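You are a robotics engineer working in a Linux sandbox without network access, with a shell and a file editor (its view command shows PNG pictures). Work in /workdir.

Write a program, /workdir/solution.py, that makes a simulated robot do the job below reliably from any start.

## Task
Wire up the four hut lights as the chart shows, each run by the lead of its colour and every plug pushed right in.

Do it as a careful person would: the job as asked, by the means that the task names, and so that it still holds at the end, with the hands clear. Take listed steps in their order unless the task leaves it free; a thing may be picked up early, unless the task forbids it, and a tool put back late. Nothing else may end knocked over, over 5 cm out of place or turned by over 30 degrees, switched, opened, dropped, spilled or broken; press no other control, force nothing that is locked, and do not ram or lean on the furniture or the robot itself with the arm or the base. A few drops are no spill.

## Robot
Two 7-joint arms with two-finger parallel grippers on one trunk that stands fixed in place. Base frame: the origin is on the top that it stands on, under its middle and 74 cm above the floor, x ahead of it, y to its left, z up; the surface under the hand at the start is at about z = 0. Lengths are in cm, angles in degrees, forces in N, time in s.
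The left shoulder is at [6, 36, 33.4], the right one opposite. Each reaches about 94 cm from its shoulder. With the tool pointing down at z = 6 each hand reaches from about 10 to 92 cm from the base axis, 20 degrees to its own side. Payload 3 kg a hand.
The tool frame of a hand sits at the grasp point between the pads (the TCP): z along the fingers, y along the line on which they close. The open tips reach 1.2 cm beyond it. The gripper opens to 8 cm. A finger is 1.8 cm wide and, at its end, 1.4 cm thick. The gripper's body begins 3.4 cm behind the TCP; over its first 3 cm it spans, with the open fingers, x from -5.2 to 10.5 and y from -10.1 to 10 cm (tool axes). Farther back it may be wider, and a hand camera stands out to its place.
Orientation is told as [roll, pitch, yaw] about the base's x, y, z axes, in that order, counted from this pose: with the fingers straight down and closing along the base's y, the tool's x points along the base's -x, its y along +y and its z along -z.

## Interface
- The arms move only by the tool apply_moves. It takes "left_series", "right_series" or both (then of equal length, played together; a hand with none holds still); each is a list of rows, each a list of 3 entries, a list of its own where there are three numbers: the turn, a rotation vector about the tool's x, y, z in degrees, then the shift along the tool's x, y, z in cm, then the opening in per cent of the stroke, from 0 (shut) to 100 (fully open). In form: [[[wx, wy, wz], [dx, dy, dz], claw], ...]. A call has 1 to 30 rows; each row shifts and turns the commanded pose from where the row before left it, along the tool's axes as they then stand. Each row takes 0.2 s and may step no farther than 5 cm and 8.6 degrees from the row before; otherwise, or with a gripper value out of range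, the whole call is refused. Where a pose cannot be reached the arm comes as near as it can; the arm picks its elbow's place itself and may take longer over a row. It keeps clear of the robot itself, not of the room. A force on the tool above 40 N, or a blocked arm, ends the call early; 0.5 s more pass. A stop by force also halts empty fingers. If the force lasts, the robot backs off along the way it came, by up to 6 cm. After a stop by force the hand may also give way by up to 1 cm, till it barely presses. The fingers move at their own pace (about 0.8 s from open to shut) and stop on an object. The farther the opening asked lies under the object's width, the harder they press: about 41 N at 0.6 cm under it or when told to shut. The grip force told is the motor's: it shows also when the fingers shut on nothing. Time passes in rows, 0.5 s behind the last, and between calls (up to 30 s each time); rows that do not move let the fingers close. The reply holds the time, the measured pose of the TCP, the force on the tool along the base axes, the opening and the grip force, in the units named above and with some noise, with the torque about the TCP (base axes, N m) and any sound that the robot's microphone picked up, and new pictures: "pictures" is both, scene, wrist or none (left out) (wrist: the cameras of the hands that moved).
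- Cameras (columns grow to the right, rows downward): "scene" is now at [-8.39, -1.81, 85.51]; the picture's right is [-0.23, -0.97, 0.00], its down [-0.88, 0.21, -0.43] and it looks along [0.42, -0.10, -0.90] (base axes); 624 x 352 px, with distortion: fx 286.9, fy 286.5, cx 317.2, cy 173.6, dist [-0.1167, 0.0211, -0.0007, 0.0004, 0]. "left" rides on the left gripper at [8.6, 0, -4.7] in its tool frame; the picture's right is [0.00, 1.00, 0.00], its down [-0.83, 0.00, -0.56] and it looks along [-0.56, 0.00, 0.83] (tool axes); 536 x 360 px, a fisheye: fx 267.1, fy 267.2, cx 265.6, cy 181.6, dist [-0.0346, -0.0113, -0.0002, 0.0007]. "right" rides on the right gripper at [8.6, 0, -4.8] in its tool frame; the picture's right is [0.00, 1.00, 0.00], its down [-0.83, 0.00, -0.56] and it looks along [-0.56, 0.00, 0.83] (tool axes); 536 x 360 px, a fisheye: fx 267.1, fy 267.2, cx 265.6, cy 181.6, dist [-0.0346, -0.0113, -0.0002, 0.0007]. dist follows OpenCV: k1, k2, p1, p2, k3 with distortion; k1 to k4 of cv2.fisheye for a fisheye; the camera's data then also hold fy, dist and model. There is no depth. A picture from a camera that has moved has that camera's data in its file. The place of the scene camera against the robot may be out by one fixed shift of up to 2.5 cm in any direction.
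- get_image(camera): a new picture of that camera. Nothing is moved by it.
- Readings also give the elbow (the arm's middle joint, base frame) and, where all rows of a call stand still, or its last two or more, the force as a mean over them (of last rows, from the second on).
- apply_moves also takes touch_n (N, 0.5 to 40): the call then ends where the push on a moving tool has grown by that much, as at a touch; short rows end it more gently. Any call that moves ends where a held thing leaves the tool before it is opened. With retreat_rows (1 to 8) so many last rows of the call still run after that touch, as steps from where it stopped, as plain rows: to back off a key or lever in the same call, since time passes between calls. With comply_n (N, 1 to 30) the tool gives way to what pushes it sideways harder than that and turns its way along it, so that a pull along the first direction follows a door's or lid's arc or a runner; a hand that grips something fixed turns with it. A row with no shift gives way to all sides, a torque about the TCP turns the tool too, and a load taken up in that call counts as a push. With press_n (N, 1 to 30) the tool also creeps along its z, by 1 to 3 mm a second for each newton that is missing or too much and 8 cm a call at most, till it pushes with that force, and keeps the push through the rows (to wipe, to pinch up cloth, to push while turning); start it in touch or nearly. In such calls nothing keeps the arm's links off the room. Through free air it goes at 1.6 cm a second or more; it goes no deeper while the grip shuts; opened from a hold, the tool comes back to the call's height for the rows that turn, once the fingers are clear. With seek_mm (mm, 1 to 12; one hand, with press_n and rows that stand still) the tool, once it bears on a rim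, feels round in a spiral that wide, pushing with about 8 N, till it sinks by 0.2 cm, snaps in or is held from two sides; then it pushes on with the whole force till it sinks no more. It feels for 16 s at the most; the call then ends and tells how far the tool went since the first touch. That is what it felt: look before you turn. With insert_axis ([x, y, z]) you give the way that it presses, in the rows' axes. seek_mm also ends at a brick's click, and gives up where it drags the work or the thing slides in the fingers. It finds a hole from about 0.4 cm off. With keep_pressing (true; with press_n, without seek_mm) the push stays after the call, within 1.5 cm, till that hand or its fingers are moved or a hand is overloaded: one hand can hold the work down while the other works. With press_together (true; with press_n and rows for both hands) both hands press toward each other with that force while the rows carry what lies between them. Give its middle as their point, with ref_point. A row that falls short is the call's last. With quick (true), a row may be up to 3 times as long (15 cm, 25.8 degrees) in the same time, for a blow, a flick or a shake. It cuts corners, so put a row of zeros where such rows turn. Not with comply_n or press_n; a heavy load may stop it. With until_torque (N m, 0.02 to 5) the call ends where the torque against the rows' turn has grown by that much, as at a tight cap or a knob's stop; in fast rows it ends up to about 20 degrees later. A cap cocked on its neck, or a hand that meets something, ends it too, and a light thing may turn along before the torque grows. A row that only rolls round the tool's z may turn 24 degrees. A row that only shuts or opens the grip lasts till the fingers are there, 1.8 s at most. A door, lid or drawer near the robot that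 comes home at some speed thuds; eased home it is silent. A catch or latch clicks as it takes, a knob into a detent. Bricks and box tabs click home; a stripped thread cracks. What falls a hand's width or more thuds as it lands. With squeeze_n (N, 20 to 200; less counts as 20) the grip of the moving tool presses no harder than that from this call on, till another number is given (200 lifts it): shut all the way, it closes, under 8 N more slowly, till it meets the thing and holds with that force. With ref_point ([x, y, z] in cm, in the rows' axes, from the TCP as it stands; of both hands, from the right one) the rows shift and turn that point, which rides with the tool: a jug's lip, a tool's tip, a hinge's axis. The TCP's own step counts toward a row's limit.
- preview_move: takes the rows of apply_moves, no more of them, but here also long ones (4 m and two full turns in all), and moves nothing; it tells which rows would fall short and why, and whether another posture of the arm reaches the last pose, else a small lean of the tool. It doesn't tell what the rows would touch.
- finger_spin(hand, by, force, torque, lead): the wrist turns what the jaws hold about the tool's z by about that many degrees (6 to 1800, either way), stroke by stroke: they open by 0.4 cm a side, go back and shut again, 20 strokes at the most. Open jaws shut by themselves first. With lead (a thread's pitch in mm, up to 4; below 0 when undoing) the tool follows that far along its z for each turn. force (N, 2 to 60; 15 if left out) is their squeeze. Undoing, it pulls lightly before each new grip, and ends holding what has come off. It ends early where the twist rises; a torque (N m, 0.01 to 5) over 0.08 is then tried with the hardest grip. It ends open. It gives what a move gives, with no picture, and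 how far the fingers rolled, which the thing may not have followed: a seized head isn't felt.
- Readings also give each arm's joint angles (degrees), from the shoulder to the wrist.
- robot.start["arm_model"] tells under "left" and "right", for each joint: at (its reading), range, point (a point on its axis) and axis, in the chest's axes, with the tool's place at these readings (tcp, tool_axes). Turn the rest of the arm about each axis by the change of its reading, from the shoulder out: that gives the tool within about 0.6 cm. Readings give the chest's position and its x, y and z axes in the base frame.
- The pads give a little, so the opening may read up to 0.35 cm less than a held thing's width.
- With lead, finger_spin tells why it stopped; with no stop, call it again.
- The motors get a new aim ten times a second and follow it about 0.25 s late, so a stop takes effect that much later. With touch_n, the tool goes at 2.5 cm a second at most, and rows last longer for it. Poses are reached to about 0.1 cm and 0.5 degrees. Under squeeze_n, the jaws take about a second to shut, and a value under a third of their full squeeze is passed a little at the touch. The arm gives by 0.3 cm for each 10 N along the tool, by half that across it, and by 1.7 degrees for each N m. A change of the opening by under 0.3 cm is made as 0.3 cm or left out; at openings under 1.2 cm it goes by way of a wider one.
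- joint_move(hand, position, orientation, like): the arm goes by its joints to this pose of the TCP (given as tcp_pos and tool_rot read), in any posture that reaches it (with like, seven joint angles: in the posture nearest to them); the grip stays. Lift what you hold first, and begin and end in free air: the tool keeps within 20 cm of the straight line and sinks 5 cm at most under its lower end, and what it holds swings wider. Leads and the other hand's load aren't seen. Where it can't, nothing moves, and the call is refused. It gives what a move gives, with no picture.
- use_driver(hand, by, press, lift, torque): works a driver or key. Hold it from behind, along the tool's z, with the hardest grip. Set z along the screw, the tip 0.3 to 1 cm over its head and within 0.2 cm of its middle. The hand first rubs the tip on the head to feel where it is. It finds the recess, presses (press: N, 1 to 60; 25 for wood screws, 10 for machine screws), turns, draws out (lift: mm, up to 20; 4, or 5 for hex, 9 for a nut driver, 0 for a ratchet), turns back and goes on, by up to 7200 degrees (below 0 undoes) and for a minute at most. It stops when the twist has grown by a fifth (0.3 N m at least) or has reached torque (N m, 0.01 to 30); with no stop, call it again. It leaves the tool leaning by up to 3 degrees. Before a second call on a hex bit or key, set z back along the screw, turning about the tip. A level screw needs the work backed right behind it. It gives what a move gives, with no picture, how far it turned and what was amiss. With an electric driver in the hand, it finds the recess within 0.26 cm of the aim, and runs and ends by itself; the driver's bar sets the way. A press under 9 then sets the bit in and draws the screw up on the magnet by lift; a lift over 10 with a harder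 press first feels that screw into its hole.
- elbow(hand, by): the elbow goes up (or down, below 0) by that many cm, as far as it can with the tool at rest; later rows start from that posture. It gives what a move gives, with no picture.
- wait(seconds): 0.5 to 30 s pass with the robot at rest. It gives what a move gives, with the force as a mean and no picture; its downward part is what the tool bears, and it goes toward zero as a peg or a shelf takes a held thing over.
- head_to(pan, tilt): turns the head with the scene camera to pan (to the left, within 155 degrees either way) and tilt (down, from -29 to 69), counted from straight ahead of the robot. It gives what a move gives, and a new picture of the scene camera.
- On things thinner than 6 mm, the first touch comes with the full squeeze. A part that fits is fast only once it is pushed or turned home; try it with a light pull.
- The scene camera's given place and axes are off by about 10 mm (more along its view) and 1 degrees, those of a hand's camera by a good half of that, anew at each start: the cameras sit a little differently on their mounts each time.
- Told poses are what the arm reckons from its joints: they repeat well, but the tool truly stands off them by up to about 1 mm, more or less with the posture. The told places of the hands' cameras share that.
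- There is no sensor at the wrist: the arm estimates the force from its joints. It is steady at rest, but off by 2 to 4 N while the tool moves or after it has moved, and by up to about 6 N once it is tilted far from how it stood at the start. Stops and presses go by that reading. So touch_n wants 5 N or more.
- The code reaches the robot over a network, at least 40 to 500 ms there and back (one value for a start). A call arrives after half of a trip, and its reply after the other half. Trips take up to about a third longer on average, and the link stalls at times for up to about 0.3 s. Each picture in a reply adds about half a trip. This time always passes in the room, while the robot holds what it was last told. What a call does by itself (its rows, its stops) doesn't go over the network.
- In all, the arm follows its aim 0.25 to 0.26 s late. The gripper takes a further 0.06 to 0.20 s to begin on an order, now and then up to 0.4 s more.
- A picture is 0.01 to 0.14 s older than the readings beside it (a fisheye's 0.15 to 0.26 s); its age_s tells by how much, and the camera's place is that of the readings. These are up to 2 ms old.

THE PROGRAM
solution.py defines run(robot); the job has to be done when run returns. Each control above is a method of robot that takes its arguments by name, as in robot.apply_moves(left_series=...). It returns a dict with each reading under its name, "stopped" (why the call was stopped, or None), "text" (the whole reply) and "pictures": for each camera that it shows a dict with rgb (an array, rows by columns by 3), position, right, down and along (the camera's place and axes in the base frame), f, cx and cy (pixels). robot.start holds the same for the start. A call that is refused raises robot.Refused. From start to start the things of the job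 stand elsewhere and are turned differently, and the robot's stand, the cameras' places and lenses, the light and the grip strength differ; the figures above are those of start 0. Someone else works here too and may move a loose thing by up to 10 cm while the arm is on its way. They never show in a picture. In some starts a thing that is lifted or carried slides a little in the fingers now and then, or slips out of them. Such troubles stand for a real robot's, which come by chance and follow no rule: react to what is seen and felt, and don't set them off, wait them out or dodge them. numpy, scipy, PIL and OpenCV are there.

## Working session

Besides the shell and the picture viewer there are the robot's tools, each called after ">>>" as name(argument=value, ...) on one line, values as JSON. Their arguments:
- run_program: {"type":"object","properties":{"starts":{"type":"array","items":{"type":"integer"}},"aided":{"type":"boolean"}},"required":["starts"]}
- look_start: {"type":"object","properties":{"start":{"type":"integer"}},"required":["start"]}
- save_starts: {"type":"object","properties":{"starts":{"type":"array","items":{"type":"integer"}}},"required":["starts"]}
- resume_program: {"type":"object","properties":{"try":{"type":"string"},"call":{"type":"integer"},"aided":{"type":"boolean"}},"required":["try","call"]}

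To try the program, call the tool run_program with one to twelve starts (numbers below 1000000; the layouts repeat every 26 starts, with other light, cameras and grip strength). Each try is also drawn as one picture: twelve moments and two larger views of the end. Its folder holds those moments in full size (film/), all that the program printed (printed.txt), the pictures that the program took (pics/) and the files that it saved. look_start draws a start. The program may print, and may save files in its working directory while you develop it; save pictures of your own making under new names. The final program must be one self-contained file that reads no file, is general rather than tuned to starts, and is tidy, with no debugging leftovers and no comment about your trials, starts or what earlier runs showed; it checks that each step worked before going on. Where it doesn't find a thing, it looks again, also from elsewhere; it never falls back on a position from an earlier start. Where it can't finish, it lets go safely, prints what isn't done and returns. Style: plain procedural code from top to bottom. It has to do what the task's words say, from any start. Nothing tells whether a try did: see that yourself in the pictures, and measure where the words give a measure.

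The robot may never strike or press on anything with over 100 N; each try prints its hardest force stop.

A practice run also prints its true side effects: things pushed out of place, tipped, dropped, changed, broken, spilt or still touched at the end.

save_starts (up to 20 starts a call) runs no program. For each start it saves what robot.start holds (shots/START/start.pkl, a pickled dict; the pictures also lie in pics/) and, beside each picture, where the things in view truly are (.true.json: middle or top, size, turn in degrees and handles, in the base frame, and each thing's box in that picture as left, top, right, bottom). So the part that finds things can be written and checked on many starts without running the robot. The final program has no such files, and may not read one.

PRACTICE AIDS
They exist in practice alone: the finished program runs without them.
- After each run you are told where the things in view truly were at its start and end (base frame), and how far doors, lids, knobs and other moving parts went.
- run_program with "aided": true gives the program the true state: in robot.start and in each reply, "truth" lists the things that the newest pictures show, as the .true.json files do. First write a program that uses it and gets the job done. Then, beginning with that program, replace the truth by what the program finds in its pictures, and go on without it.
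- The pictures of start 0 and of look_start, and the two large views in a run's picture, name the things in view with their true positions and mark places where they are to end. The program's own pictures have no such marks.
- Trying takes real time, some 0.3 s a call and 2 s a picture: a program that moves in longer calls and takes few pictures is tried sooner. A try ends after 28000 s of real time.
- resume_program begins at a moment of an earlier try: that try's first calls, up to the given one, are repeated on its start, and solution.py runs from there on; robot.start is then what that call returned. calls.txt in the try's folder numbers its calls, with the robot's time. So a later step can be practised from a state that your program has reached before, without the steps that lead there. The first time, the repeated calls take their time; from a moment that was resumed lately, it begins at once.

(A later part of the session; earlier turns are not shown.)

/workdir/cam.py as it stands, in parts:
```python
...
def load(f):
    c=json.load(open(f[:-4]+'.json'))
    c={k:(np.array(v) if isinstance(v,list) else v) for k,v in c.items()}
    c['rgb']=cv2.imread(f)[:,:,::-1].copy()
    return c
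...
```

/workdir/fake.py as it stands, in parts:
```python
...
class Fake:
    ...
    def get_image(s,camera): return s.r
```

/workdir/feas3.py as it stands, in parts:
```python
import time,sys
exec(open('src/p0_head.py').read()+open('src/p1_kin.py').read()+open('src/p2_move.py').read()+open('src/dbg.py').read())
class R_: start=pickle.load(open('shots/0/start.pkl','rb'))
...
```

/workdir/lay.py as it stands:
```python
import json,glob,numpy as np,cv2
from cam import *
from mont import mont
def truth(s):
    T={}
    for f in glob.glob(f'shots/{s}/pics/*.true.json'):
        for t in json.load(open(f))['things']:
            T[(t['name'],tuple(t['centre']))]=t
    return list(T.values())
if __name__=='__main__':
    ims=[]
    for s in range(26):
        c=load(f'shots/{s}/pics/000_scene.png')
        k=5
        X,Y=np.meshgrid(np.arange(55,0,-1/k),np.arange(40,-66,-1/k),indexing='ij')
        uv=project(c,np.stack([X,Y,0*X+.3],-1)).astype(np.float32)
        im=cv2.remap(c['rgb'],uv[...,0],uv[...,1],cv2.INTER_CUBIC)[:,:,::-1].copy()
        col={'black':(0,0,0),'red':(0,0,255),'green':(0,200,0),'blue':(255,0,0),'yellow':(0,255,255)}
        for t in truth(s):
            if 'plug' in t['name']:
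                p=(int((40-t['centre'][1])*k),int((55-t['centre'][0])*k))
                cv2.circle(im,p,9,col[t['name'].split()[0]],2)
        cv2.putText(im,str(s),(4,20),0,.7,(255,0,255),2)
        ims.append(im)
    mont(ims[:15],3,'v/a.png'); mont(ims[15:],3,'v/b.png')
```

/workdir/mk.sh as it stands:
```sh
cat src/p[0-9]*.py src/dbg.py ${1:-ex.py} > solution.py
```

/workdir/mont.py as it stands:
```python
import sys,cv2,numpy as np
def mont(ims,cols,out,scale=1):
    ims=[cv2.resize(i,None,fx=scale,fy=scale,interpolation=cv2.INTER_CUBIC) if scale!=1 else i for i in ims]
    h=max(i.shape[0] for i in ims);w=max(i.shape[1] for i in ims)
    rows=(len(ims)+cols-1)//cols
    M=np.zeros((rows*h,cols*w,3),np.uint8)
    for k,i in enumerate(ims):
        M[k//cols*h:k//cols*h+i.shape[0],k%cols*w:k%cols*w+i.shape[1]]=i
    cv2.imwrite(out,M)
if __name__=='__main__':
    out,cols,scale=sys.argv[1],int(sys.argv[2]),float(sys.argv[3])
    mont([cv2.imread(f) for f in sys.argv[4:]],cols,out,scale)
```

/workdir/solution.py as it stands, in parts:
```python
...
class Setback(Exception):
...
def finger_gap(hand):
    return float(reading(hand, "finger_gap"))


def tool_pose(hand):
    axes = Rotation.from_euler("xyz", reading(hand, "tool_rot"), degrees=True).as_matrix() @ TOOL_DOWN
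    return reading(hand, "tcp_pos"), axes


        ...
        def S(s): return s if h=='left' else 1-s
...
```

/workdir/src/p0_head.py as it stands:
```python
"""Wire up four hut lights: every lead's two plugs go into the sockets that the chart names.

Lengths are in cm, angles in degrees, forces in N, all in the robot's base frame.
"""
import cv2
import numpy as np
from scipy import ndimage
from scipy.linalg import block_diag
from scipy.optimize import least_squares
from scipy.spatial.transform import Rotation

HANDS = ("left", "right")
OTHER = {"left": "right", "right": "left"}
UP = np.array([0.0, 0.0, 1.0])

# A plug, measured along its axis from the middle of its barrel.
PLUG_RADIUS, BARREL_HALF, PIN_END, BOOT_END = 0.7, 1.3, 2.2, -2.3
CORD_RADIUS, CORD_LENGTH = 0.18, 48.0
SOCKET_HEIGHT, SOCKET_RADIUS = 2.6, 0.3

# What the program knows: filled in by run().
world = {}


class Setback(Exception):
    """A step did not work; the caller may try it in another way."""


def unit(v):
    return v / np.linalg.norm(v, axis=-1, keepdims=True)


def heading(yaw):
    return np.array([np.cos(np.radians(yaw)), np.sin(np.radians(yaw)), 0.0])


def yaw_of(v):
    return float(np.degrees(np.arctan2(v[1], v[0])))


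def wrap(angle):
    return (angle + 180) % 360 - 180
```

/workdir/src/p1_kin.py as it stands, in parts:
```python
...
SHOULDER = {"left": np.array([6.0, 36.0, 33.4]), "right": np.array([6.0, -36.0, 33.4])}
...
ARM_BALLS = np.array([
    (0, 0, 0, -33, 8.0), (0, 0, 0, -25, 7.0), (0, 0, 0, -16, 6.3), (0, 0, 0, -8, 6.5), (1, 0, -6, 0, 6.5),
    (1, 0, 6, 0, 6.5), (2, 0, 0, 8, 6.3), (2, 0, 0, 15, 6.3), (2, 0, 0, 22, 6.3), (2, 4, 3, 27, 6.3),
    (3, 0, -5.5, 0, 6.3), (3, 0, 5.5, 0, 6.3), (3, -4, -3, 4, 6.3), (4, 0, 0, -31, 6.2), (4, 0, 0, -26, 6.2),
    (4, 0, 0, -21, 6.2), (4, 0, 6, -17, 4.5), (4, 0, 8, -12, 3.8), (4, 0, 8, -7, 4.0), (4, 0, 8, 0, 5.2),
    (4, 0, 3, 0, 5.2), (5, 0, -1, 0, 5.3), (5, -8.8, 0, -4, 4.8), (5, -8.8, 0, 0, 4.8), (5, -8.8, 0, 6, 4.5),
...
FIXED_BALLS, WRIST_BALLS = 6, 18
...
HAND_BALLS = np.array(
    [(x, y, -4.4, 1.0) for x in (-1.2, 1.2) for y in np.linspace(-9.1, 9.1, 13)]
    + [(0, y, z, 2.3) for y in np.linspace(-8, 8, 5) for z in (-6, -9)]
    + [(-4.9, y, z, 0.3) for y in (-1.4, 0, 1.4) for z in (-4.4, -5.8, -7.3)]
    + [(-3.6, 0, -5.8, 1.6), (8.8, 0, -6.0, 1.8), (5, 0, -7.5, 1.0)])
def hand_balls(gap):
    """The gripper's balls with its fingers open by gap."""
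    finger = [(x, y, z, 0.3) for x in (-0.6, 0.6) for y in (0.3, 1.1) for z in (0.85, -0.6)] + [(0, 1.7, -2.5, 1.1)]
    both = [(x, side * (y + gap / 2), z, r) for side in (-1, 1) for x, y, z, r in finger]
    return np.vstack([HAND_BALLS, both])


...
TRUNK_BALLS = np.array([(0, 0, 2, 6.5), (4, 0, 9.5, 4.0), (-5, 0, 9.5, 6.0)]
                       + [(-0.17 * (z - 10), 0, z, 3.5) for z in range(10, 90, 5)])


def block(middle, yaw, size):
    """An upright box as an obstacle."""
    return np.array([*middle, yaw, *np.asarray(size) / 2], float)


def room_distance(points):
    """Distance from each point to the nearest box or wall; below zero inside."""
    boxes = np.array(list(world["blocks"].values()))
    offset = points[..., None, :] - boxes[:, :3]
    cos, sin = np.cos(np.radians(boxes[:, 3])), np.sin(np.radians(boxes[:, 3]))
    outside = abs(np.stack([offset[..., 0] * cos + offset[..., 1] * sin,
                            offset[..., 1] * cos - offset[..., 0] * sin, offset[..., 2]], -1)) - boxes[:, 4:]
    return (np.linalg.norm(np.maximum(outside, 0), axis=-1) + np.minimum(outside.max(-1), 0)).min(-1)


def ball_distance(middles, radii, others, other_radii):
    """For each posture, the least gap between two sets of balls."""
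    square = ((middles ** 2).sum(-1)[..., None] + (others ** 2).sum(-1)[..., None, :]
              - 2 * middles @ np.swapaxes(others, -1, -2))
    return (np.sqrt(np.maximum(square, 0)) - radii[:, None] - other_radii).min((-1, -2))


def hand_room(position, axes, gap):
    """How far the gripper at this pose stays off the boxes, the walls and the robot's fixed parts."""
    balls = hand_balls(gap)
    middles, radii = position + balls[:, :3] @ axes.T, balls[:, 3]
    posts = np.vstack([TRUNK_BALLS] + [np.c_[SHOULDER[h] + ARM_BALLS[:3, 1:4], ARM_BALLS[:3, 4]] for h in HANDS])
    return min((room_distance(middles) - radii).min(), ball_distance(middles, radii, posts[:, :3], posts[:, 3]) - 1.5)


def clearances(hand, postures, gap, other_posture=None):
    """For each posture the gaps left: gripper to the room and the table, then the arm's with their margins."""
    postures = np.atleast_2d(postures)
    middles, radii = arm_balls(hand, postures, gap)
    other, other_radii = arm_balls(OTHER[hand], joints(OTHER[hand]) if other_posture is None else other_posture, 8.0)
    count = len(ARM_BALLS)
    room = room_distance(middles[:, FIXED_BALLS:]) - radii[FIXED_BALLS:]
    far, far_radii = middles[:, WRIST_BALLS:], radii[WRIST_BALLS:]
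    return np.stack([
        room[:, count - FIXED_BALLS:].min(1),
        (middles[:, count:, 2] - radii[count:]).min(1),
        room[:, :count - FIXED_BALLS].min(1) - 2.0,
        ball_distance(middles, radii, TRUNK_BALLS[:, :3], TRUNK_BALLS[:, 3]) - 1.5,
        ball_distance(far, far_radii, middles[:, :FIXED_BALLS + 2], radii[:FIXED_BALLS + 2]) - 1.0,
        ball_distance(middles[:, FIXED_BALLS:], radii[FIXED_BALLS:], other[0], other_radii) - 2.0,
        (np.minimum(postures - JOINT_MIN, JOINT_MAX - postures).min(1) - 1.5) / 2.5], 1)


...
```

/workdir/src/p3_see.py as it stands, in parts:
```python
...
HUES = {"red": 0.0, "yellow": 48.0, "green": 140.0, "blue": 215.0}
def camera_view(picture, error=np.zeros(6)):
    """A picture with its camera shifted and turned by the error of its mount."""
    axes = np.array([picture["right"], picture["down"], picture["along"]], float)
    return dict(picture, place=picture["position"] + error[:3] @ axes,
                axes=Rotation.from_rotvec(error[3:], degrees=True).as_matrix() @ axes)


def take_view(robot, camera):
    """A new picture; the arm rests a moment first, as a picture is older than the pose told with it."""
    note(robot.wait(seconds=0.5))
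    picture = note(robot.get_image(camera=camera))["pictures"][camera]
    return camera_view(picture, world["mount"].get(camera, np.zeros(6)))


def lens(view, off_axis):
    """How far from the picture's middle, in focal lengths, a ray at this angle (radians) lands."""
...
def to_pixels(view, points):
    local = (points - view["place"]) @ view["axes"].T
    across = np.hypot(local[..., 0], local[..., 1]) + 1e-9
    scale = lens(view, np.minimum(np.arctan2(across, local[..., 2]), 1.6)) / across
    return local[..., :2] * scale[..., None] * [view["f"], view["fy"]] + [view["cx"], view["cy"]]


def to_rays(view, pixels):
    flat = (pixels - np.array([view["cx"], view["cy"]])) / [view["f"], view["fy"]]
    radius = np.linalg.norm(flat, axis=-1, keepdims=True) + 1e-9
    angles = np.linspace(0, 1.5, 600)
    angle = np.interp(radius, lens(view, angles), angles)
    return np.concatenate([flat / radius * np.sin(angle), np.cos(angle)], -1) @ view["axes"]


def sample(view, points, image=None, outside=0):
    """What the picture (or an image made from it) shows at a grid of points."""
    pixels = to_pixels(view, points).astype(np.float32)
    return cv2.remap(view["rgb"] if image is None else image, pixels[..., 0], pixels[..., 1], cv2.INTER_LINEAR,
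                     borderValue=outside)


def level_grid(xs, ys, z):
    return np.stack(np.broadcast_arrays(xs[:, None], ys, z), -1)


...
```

View /workdir/v/b.png

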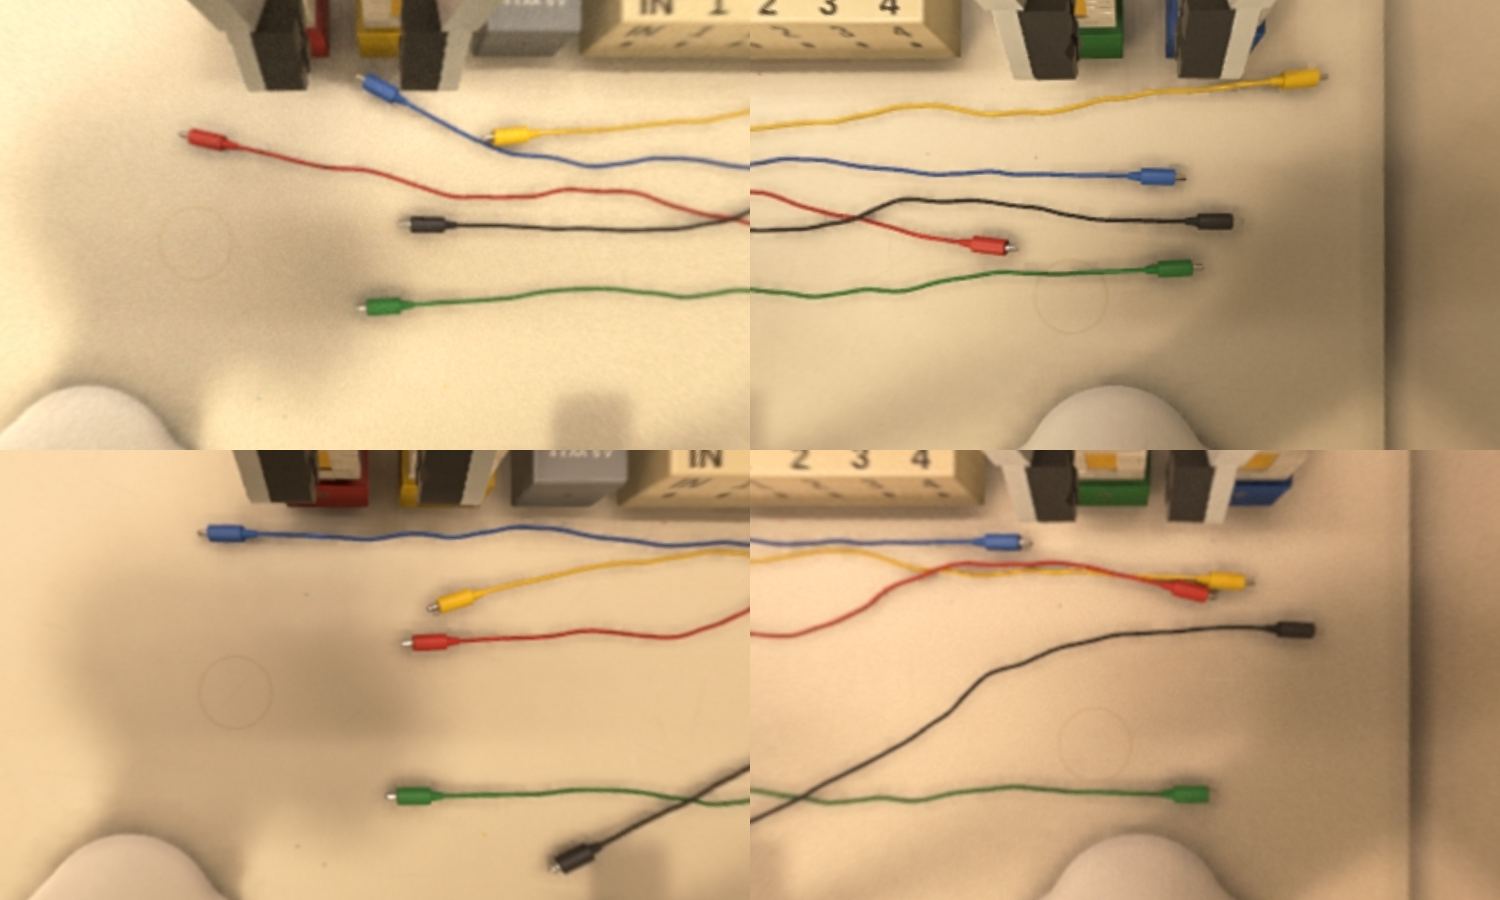

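```bash
cd /workdir && cat > src/p4_row.py <<'EOF'


# ---------------------------------------------------------------- the row of boxes

def on_row(behind, along, z=0.0):
    """A point given from the foot of the dimmer's front: behind that front, along the row to the left, and up."""
    origin, yaw = world["row"]
    return origin + behind * heading(yaw) + along * heading(yaw + 90) + z * UP


def row_coordinates(points):
    origin, yaw = world["row"]
    return (points - origin) @ heading(yaw), (points - origin) @ heading(yaw + 90)


def at_socket(name, before=0.0):
    return on_row(-before, SOCKETS[name], SOCKET_HEIGHT)


def set_row(origin, yaw, doubt):
    """Place the row, and with it the chart behind it, the shelf above that and the walls."""
    def box(front, back, along, width, low, high):
        size = np.array([back - front, width, high - low]) + 2 * doubt
        return block(on_row((front + back) / 2, along, (low + high) / 2), yaw, size)

    world["row"] = origin, yaw
    huts = [along for name, along in SOCKETS.items() if name.endswith("hut")]
    world["boxes"] = np.array([box(0, 6.5, 0, 20, -4, 5.4), box(0, 6.5, SOCKETS["cells"], 6.4, -4, 4)]
                              + [box(0, 6.5, along, 6.4, -4, 4) for along in huts]
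                              + [box(0.3, 6.3, along, 7.2, 4, 11.4) for along in huts])
    room = [box(7, 99, 0, 400, -50, 13), box(12, 99, 0, 400, -50, 27), box(8, 99, 0, 400, 62, 200),
            box(32, 99, 0, 400, -50, 200), box(-200, 99, SIDE_WALL - 50, 100, -50, 200)]
    world["blocks"] = np.vstack([world["boxes"], room])


def spot_row(view):
    """Place the row roughly, by the huts' roofs in a picture of the scene camera; tells whether all four showed."""
    xs, ys = np.arange(15, 70, 0.4), np.arange(-75, 55, 0.4)
    top = sample(view, level_grid(xs, ys, 9.0)).astype(np.float32)
    white = np.median(top[top.any(-1)], axis=0)
    hue, strength, bright = cv2.split(cv2.cvtColor(top / white, cv2.COLOR_RGB2HSV))
    roofs = []
    for wanted in HUES.values():
        roof = (abs(wrap(hue - wanted)) < 25) & (strength > 0.4) & (bright > 0.1)
        share = cv2.GaussianBlur(np.float32(roof), (0, 0), 6)
        i, j = np.unravel_index(share.argmax(), share.shape)
        roofs.append((xs[i], ys[j], 0.0))
    origin, yaw, misses = lay_row([SOCKETS[f"{colour} hut"] for colour in HUES], np.array(roofs))
    if misses.max() < 2.5:
        set_row(origin - 3.3 * heading(yaw), yaw, 2.0)
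    return misses.max() < 2.5


def lay_row(alongs, places, weights=None):
    """Origin and yaw of the row that has these points at these distances along it, and how far each is off."""
    alongs = np.array(alongs)
    yaw = yaw_of(np.polyfit(alongs, places, 1, w=weights)[0]) - 90
    origins = (places - alongs[:, None] * heading(yaw + 90)) * [1, 1, 0]
    origin = np.average(origins, axis=0, weights=weights)
    return origin, yaw, np.linalg.norm(origins - origin, axis=1)


def socket_strength(view, places):
    """How much the picture at each place differs from a small upright ring around it."""
    tones = np.log(view["rgb"].astype(np.float32) + 12)

    def around(radius, count):
        return np.array([sample(view, places + radius * np.array([0, np.cos(a), np.sin(a)]), tones, (np.nan,) * 3)
                         for a in np.arange(count) * 2 * np.pi / count])

    steps = around(0.65, 8) - around(0.15, 4).mean(0)
    return np.nan_to_num(np.sort((steps * unit(steps.mean(0) + 1e-6)).sum(-1), axis=0)[1])


def find_sockets(views):
    """Place the row exactly, by its sockets in several views; tells whether they showed."""
    step, (origin, yaw), alongs = 0.06, world["row"], np.array(list(SOCKETS.values()))
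    xs, ys = origin[0] + np.arange(-6, 6, step), origin[1] + np.arange(-37, 41, step)
    grid = level_grid(xs, ys, SOCKET_HEIGHT)
    weights = np.array([(np.maximum((grid - v["place"])[..., 0], 1) / ((grid - v["place"]) ** 2).sum(-1)) ** 4
                        for v in views])
    strength = (np.array([socket_strength(view, grid) for view in views]) * weights).sum(0) / weights.sum(0)
    strength = cv2.GaussianBlur(np.float32(strength), (0, 0), 1.5)
    wide = np.sqrt(ndimage.maximum_filter(np.maximum(strength, 0), 5))
    best = 0, None
    for turn in np.arange(-4, 4, 0.2):
        cells = np.int32((origin + alongs[:, None] * heading(yaw + turn + 90) - grid[0, 0])[:, :2] / step)
        shifts = np.mgrid[-75:76:2, -90:91:2].reshape(2, -1).T
        tries = np.clip(cells + shifts[:, None], 6, np.array(wide.shape) - 7)
        score = wide[tries[..., 0], tries[..., 1]].sum(1)
        best = max(best, (score.max(), tries[score.argmax()]), key=lambda pair: pair[0])
    places, peaks = [], []
    for i, j in best[1]:
        patch = strength[i - 6:i + 7, j - 6:j + 7]
        crest = np.maximum(patch - 0.6 * patch.max(), 0) + 1e-9
        places.append(np.average(grid[i - 6:i + 7, j - 6:j + 7].reshape(-1, 3), axis=0, weights=crest.ravel()))
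        peaks.append(np.clip(patch.max(), 0.01, 0.5))
    origin, yaw, misses = lay_row(alongs, np.array(places), np.array(peaks))
    print("DBG row", origin.round(2), round(yaw, 2), np.round(peaks, 2), misses.round(2))
    found = ((np.array(peaks) > 0.15) & (misses < 0.3)).sum() >= 6
    if found:
        set_row(origin, yaw, 0.0)
    return found
EOF
cat > src/p5_leads.py <<'EOF'


# ---------------------------------------------------------------- seeing the leads

BARE, UNSEEN, CELL = 0, 255, 0.125
MARK = {colour: number + 1 for number, colour in enumerate([*HUES, "black"])}
FAN = np.array([heading(angle)[:2] for angle in range(0, 360, 6)])


def hidden_pixels(view):
    """Where the picture shows the boxes, the robot's own parts or the rim of the lens."""
    hidden = np.zeros(view["rgb"].shape[:2], np.uint8)
    hidden[cv2.dilate(np.uint8(cv2.blur(view["rgb"], (5, 5)).max(-1) < 8), np.ones((15, 15))) > 0] = 1
    lattice = np.mgrid[-1:1:2j, -1:1:5j, -1:1:2j].reshape(3, -1).T
    for box in world["boxes"]:
        corners = box[:3] + (lattice * (box[4:] + 0.25)) @ Rotation.from_euler("z", -box[3], degrees=True).as_matrix()
        corners[:, 2] = np.maximum(corners[:, 2], 0)
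        if ((corners - view["place"]) @ view["axes"][2]).min() > 0:
            cv2.fillConvexPoly(hidden, cv2.convexHull(np.int32(to_pixels(view, corners))), 1)
    position, axes, gap = view["tool"]
    fingers = hand_balls(gap)[len(HAND_BALLS):]
    parts = np.vstack([np.c_[position + fingers[:, :3] @ axes.T, fingers[:, 3] + 0.45], POSTS + [0, 0, 0, 0.5]])
    for part in parts[(parts[:, :3] - view["place"]) @ view["axes"][2] > parts[:, 3]]:
        sight = unit(part[:3] - view["place"])
        across = unit(np.cross(sight, view["axes"][0] + view["axes"][1]))
        rim = part[:3] + part[3] * FAN @ [across, np.cross(sight, across)]
        cv2.fillConvexPoly(hidden, np.int32(to_pixels(view, rim)), 1)
    return hidden > 0


def mark_colours(view):
    """The view with a mark for each pixel: bare table, the colour of a lead, or unseen."""
    hidden = hidden_pixels(view)
    rgb = cv2.GaussianBlur(view["rgb"].astype(np.float32), (0, 0), 0.6)
    rays = to_rays(view, np.stack(np.meshgrid(np.arange(rgb.shape[1]), np.arange(rgb.shape[0])), -1))
    behind, along = row_coordinates(view["place"] + rays * view["place"][2] / np.maximum(-rays[..., 2:], 0.02))
    hidden |= (behind > 7) | (along < SIDE_WALL + 1)
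    tint = rgb / np.median(rgb[~hidden & (rgb.max(-1) < 252)], axis=0)
    hue, _, bright = cv2.split(cv2.cvtColor(tint, cv2.COLOR_RGB2HSV))
    light = cv2.blur(cv2.morphologyEx(cv2.blur(tint.min(-1), (5, 5)), cv2.MORPH_CLOSE, np.ones((51, 51))), (15, 15))
    chroma = np.ptp(tint, axis=-1) / (0.5 * (light + bright) + 0.02)
    nearest = np.argmin([abs(wrap(hue - wanted)) for wanted in HUES.values()], axis=0)
    marks = np.where(bright < 0.58 * light, MARK["black"], BARE)
    marks = np.where(chroma > np.array([0.27, 0.33, 0.18, 0.24])[nearest], nearest + 1, marks)
    return dict(view, marks=np.uint8(np.where(hidden, UNSEEN, marks)))


def barrel_outline(view, middle, axis):
    """Pixels all round the outline of a plug's barrel."""
    side = unit(np.cross(axis, UP))
    ring = middle + PLUG_RADIUS * FAN[::2] @ [side, np.cross(side, axis)]
    centre = to_pixels(view, middle)
    rims = to_pixels(view, np.vstack([ring + BARREL_HALF * axis, ring - BARREL_HALF * axis])) - centre
    return centre + FAN * ((rims @ FAN.T).max(0) / np.maximum(FAN @ FAN.T, 1e-3)).min(1)[:, None]


def fit_plug(views, colour, middle, yaw, freedom):
    """Shift and turn a plug till its outline fits the views: its middle, its yaw and the share of outline that fits."""
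    fields = []
    for view in views:
        own, scale = view["marks"] == MARK[colour], np.linalg.norm(middle - view["place"]) / view["f"]
        outside = cv2.distanceTransform(np.uint8(~own & (view["marks"] != UNSEEN)), cv2.DIST_L2, 5)
        inside = cv2.distanceTransform(np.uint8(own), cv2.DIST_L2, 5)
        fields.append(cv2.GaussianBlur(outside - inside, (0, 0), 0.8) * scale)

    def outlines(change):
        change = change * freedom
        return [barrel_outline(view, middle + change[:3], heading(yaw + change[3]))[:, ::-1].T for view in views]

    def misses(change):
        gaps = [ndimage.map_coordinates(field, outline, order=1, mode="nearest")
                for field, outline in zip(fields, outlines(change))]
        return np.r_[np.concatenate(gaps), 0.08 * change]

    change = np.zeros(4)
    for scale in (0.3, 0.1):
        change = least_squares(lambda x: misses(x - 1), change + 1, loss="cauchy", f_scale=scale, diff_step=0.02,
                               max_nfev=25).x - 1
    seen = ndimage.map_coordinates(views[-1]["marks"], outlines(change)[-1], order=0, cval=UNSEEN) != UNSEEN
    fitting = (abs(misses(change)[-4 - len(FAN):-4]) < 0.2) & seen
    change = change * freedom
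    return middle + change[:3], wrap(yaw + change[3]), fitting.sum() / max(seen.sum(), len(FAN) / 3)


def marks_at(table, points):
    cells = np.moveaxis((points - table["grid"][0, 0])[..., :2] / CELL, -1, 0)
    return ndimage.map_coordinates(table["marks"], cells, order=0, cval=UNSEEN)


def patch(middle, yaw, along, across):
    """Points on the table that fill a rectangle, given by its ranges along yaw and across it."""
    steps = [np.linspace(low, high, int((high - low) / 0.15) + 1) for low, high in (along, across)]
    return middle + (steps[0][:, None, None] * heading(yaw) + steps[1][:, None] * heading(yaw + 90)).reshape(-1, 3)


def map_table(views):
    """The table from above, each place as the nearest view shows it, and the loose plugs on it."""
    origin = world["row"][0]
    grid = level_grid(np.arange(3, origin[0] + 8, CELL), origin[1] + np.arange(SIDE_WALL, 68, CELL), 0.35)
    marks, nearest = np.full(grid.shape[:2], UNSEEN, np.uint8), np.full(grid.shape[:2], 52.0)
    for view in views:
        pixels = to_pixels(view, grid).astype(np.float32)
        shown = cv2.remap(view["marks"], pixels[..., 0], pixels[..., 1], cv2.INTER_NEAREST, borderValue=UNSEEN)
        distance = np.linalg.norm(grid - view["place"], axis=-1)
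        better = (shown != UNSEEN) & (distance < nearest)
        marks[better], nearest[better] = shown[better], distance[better]
    table = {"grid": grid, "marks": marks, "views": views}
    table["plugs"] = [plug for colour in MARK for plug in find_plugs(table, colour)]
    return table


def find_plugs(table, colour):
    """The loose plugs of one lead: blobs much thicker than a cord, with the boot and the cord at one end."""
    own = table["marks"] == MARK[colour]
    thick, plugs = cv2.GaussianBlur(np.float32(own), (0, 0), 0.4 / CELL), []
    seated = [at_socket(name, 1.3) for name in world["wiring"][colour] if name in world["seated"]]
    while thick.max() > 0.62 and len(plugs) < 6:
        cell = np.unravel_index(thick.argmax(), thick.shape)
        blob = np.linalg.norm(table["grid"] - table["grid"][cell], axis=-1) < 2.4
        middle = table["grid"][blob & (thick > 0.55)].mean(0) * [1, 1, 0] + PLUG_RADIUS * UP
        thick[blob] = 0
        if any(np.linalg.norm((middle - place)[:2]) < 2.5 for place in seated):
            continue

        def share(yaw, along, across):
            return (marks_at(table, patch(middle, yaw, along, across)) == MARK[colour]).mean()

        view = min(table["views"], key=lambda v: np.linalg.norm(v["place"] - middle) + 50 * unseen_share(v, middle))
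        yaw = max(range(0, 180, 10), key=lambda yaw: share(yaw, (-1.9, 1.9), (-0.45, 0.45)))
        middle, yaw, quality = fit_plug([view], colour, middle, yaw, np.array([1, 1, 0, 30]))
        tails = [share(yaw + turn, (-3.2, -1.7), (-0.35, 0.35)) for turn in (0, 180)]
        if quality > 0.55:
            plugs.append({"colour": colour, "middle": middle, "yaw": wrap(yaw + 180 * np.argmax(tails)), "view": view,
                          "quality": quality + max(tails), "sure": np.ptp(tails) > 0.2})
    return sorted(plugs, key=lambda plug: -plug["quality"])[:2 - len(seated)]


def unseen_share(view, middle):
    pixels = to_pixels(view, middle + 2.5 * np.c_[FAN, 0 * FAN[:, 0]])
    return (ndimage.map_coordinates(view["marks"], pixels[:, ::-1].T, order=0, cval=UNSEEN) == UNSEEN).mean()


def trace_cord(table, colour, ends):
    """Points on a lead's cord, the cord's direction at each, and the length of cord from each end to each point."""
    pixels = table["grid"][table["marks"] == MARK[colour]] * [1, 1, 0]
    points, yaws = [end * [1, 1, 0] for end in ends], [0.0] * len(ends)
    for i in np.unique(np.round(pixels / 0.7), axis=0, return_index=True)[1]:
        near = pixels[np.linalg.norm(pixels - pixels[i], axis=1) < 0.9]
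        if len(near) > 12:
            spread, axes = np.linalg.eigh(np.cov(near[:, :2].T))
            if spread[1] > 4 * spread[0]:
                points.append(near.mean(0))
                yaws.append(yaw_of(axes[:, 1]))
    points = np.array(points)
    hops = np.linalg.norm(points[:, None] - points, axis=-1) + 1e-3
    lengths = dijkstra(hops + 0.15 * np.maximum(hops - 2, 0) ** 2, indices=range(len(ends)))
    return points[len(ends):], np.array(yaws[len(ends):]), lengths[:, len(ends):]
EOF
python - <<'EOF'
s=open('src/p0_head.py').read()
s=s.replace("from scipy.spatial.transform","from scipy.sparse.csgraph import dijkstra\nfrom scipy.spatial.transform")
s=s.replace('''CORD_RADIUS, CORD_LENGTH = 0.18, 48.0
SOCKET_HEIGHT, SOCKET_RADIUS = 2.6, 0.3
''','''CORD_LENGTH = 48.5

# The row of boxes, measured along its front from the dimmer's middle socket to the left.
SOCKETS = {"red hut": 33.5, "yellow hut": 24.5, "cells": 15.5, "IN": 8.0, "1": 4.0, "2": 0.0, "3": -4.0, "4": -8.0,
           "green hut": -20.0, "blue hut": -30.0}
SOCKET_HEIGHT, SIDE_WALL = 2.6, -45.5
''')
open('src/p0_head.py','w').write(s)
s=open('src/p1_kin.py').read()
s=s.replace('''                       + [(-0.17 * (z - 10), 0, z, 3.5) for z in range(10, 90, 5)])
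''','''                       + [(-0.17 * (z - 10), 0, z, 3.5) for z in range(10, 90, 5)])
POSTS = np.vstack([TRUNK_BALLS] + [np.c_[SHOULDER[hand] + ARM_BALLS[:3, 1:4], ARM_BALLS[:3, 4]] for hand in HANDS])
''')
s=s.replace('''def room_distance(points):
    """Distance from each point to the nearest box or wall; below zero inside."""
    boxes = np.array(list(world["blocks"].values()))
''','''def box_distance(points, boxes):
    """Distance from each point to the nearest of these boxes; below zero inside."""
''')
s=s.replace('''def hand_room(position, axes, gap):
    """How far the gripper at this pose stays off the boxes, the walls and the robot's fixed parts."""
''','''def hand_room(position, axes, gap, things=()):
    """How far the gripper at this pose stays off the row, the walls, the robot's fixed parts and these things."""
''')
s=s.replace('''    posts = np.vstack([TRUNK_BALLS] + [np.c_[SHOULDER[h] + ARM_BALLS[:3, 1:4], ARM_BALLS[:3, 4]] for h in HANDS])
    return min((room_distance(middles) - radii).min(), ball_distance(middles, radii, posts[:, :3], posts[:, 3]) - 1.5)
''','''    return min((box_distance(middles, np.vstack([world["blocks"], *things])) - radii).min(),
               ball_distance(middles, radii, POSTS[:, :3], POSTS[:, 3]) - 1.5)
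''')
s=s.replace("room_distance(middles[:, FIXED_BALLS:])","box_distance(middles[:, FIXED_BALLS:], world[\"blocks\"])")
open('src/p1_kin.py','w').write(s)
s=open('src/p3_see.py').read()
s=s.replace('''    return camera_view(picture, world["mount"].get(camera, np.zeros(6)))
''','''    return camera_view(dict(picture, tool=(*tool_pose(hand), finger_gap(hand))), world["mount"][hand])
''').replace("def take_view(robot, camera):","def take_view(robot, hand):").replace('robot.get_image(camera=camera))["pictures"][camera]','robot.get_image(camera=hand))["pictures"][hand]')
open('src/p3_see.py','w').write(s)
EOF
cat > vis.py <<'EOF'
import cv2,numpy as np
PAL=np.zeros((256,3),np.uint8);PAL[:]=(90,60,90);PAL[0]=(235,235,235);PAL[1]=(0,0,230);PAL[2]=(0,190,240);PAL[3]=(0,170,0);PAL[4]=(230,80,0);PAL[5]=(0,0,0)
def draw_table(t,G,k=1):
    im=PAL[t['marks']][::-1,::-1].copy()
    im=cv2.resize(im,None,fx=k,fy=k,interpolation=cv2.INTER_NEAREST)
    g=t['grid'][-1,-1]
    def px(p): return (int((g[1]-p[1])/G['CELL']*k),int((g[0]-p[0])/G['CELL']*k))
    for p in t['plugs']:
        cv2.arrowedLine(im,px(p['middle']),px(p['middle']+4*G['heading'](p['yaw'])),(255,0,255),1,tipLength=.2)
        cv2.putText(im,'%.2f%s'%(p['quality'],'' if p['sure'] else '?'),px(p['middle']+[1.2,0,0]),0,.4,(200,0,200),1)
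    return im,px
EOF
sh mk.sh; cat > t5.py <<'EOF'
import sys,glob
exec(open('solution.py').read())
from vis import *
from lay import truth
from mont import mont
ims=[]
for d in sys.argv[1:]:
    s=int(d.split('start')[1]); S=pickle.load(open(f'shots/{s}/start.pkl','rb'))
    world.update(seated=set(),wiring={c:('1','2') for c in MARK})
    print(spot_row(camera_view(S['pictures']['scene'])),world['row'])
    V=pickle.load(open(d+'/views.pkl','rb'));W=[]
    for h,n,v,r in V:
        world['reading']=r
        W.append((h,n,camera_view(dict(v,tool=(*tool_pose(h),finger_gap(h))),pickle.load(open(d+f'/e_{h}.pkl','rb')))))
    t=time.time();print(find_sockets([v for h,n,v in W if n[0]=='s' and n[1]!='p']),time.time()-t)
    for hand in HANDS:
        t=time.time();T=map_table([mark_colours(v) for h,n,v in W if h==hand and n[:3]=='top']);print('t',time.time()-t)
        ims.append(draw_table(T,globals())[0])
        tr=truth(s)
        for p in T['plugs']:
            q=min([x for x in tr if x['name']==p['colour']+' plug'],key=lambda x:np.linalg.norm(x['centre']-p['middle']))
            e=p['middle']-q['centre']
            print('  ',p['colour'],'along %.2f across %.2f'%(e@heading(p['yaw']),e@heading(p['yaw']+90)),'yaw %.0f err %.0f'%(p['yaw'],(p['yaw']-q['yaw'])%180-90),round(p['quality'],2))
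mont(ims,2,'v/a.png')
EOF
python t5.py runs/012_start0 runs/012_start15
```

```text
True (array([ 39.79, -13.59,   0.  ]), -0.24178529590342634)
DBG row [ 39.5  -13.49   0.  ] -0.04 [0.29 0.5  0.38 0.5  0.5  0.5  0.5  0.5  0.21 0.1 ] [0.04 0.02 0.03 0.04 0.02 0.01 0.01 0.03 0.01 0.01]
True 2.794283390045166
t 0.6298031806945801
   red along 0.05 across -0.00 yaw -97 err -5 1.52
   red along -0.13 across -0.10 yaw 81 err 17 1.27
   yellow along 0.09 across 0.05 yaw -83 err 0 1.57
   yellow along -0.34 across 0.03 yaw 98 err 5 1.46
   green along 0.15 across -0.02 yaw -87 err -6 1.32
   green along -0.30 across 0.04 yaw 90 err 2 1.08
   blue along 0.13 across -0.03 yaw -90 err 21 1.46
   blue along 0.01 across -0.16 yaw 63 err -4 1.4
   black along -0.16 across 0.00 yaw 90 err -0 1.52
   black along 0.06 across -0.05 yaw -91 err 0 1.42
t 0.7186057567596436
   red along -0.20 across 0.01 yaw 74 err 10 1.41
   red along -0.17 across -0.01 yaw -93 err -1 1.39
   yellow along -0.04 across 0.07 yaw 97 err 4 1.5
   yellow along -0.02 across -0.03 yaw -83 err -0 1.42
   green along -0.07 across -0.05 yaw -90 err -9 1.5
   green along -0.04 across -0.00 yaw 89 err 1 1.23
   blue along -0.02 across 0.05 yaw 61 err -6 1.55
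   blue along 0.02 across -0.01 yaw -89 err 22 1.52
   black along -0.01 across -0.11 yaw -89 err 2 1.46
   black along -0.09 across 0.11 yaw 91 err 1 1.39
True (array([ 41.38, -11.16,   0.  ]), -0.6506735172720113)
DBG row [ 39.57 -13.57   0.  ] 0.09 [0.3  0.5  0.5  0.5  0.5  0.5  0.5  0.5  0.14 0.12] [0.03 0.02 0.01 0.01 0.01 0.02 0.03 0.01 0.04 0.05]
True 2.8294084072113037
t 0.6919941902160645
   red along 0.16 across -0.00 yaw -102 err -2 1.53
   red along -0.23 across -0.02 yaw 89 err -4 1.44
   yellow along 0.20 across -0.01 yaw -95 err -2 1.68
   yellow along 0.18 across -0.04 yaw -92 err 1 1.52
   green along 0.02 across -0.03 yaw -88 err -0 1.46
   green along -0.19 across -0.05 yaw 100 err 13 0.78
   blue along 0.20 across -0.07 yaw -90 err 6 1.57
   blue along -0.13 across -0.12 yaw 84 err -55 1.36
   black along -0.20 across -0.09 yaw 115 err -0 1.55
   black along -0.20 across -0.09 yaw 115 err 0 1.53
t 0.6809546947479248
   red along 0.06 across 0.12 yaw -107 err -7 1.44
   red along -0.10 across -0.13 yaw 90 err -3 1.32
   yellow along -0.17 across -0.07 yaw 107 err 1 1.44
   yellow along 0.07 across 0.10 yaw -88 err 5 1.41
   green along -0.08 across 0.09 yaw -93 err -5 1.24
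   green along -0.09 across -0.19 yaw 82 err -5 1.08
   blue along 0.16 across 0.10 yaw -91 err 5 1.72
   blue along 0.51 across 0.11 yaw -87 err 9 1.58
   black along -0.06 across -0.16 yaw 110 err -5 1.63
   black along -0.11 across -0.15 yaw 117 err 2 1.48
```

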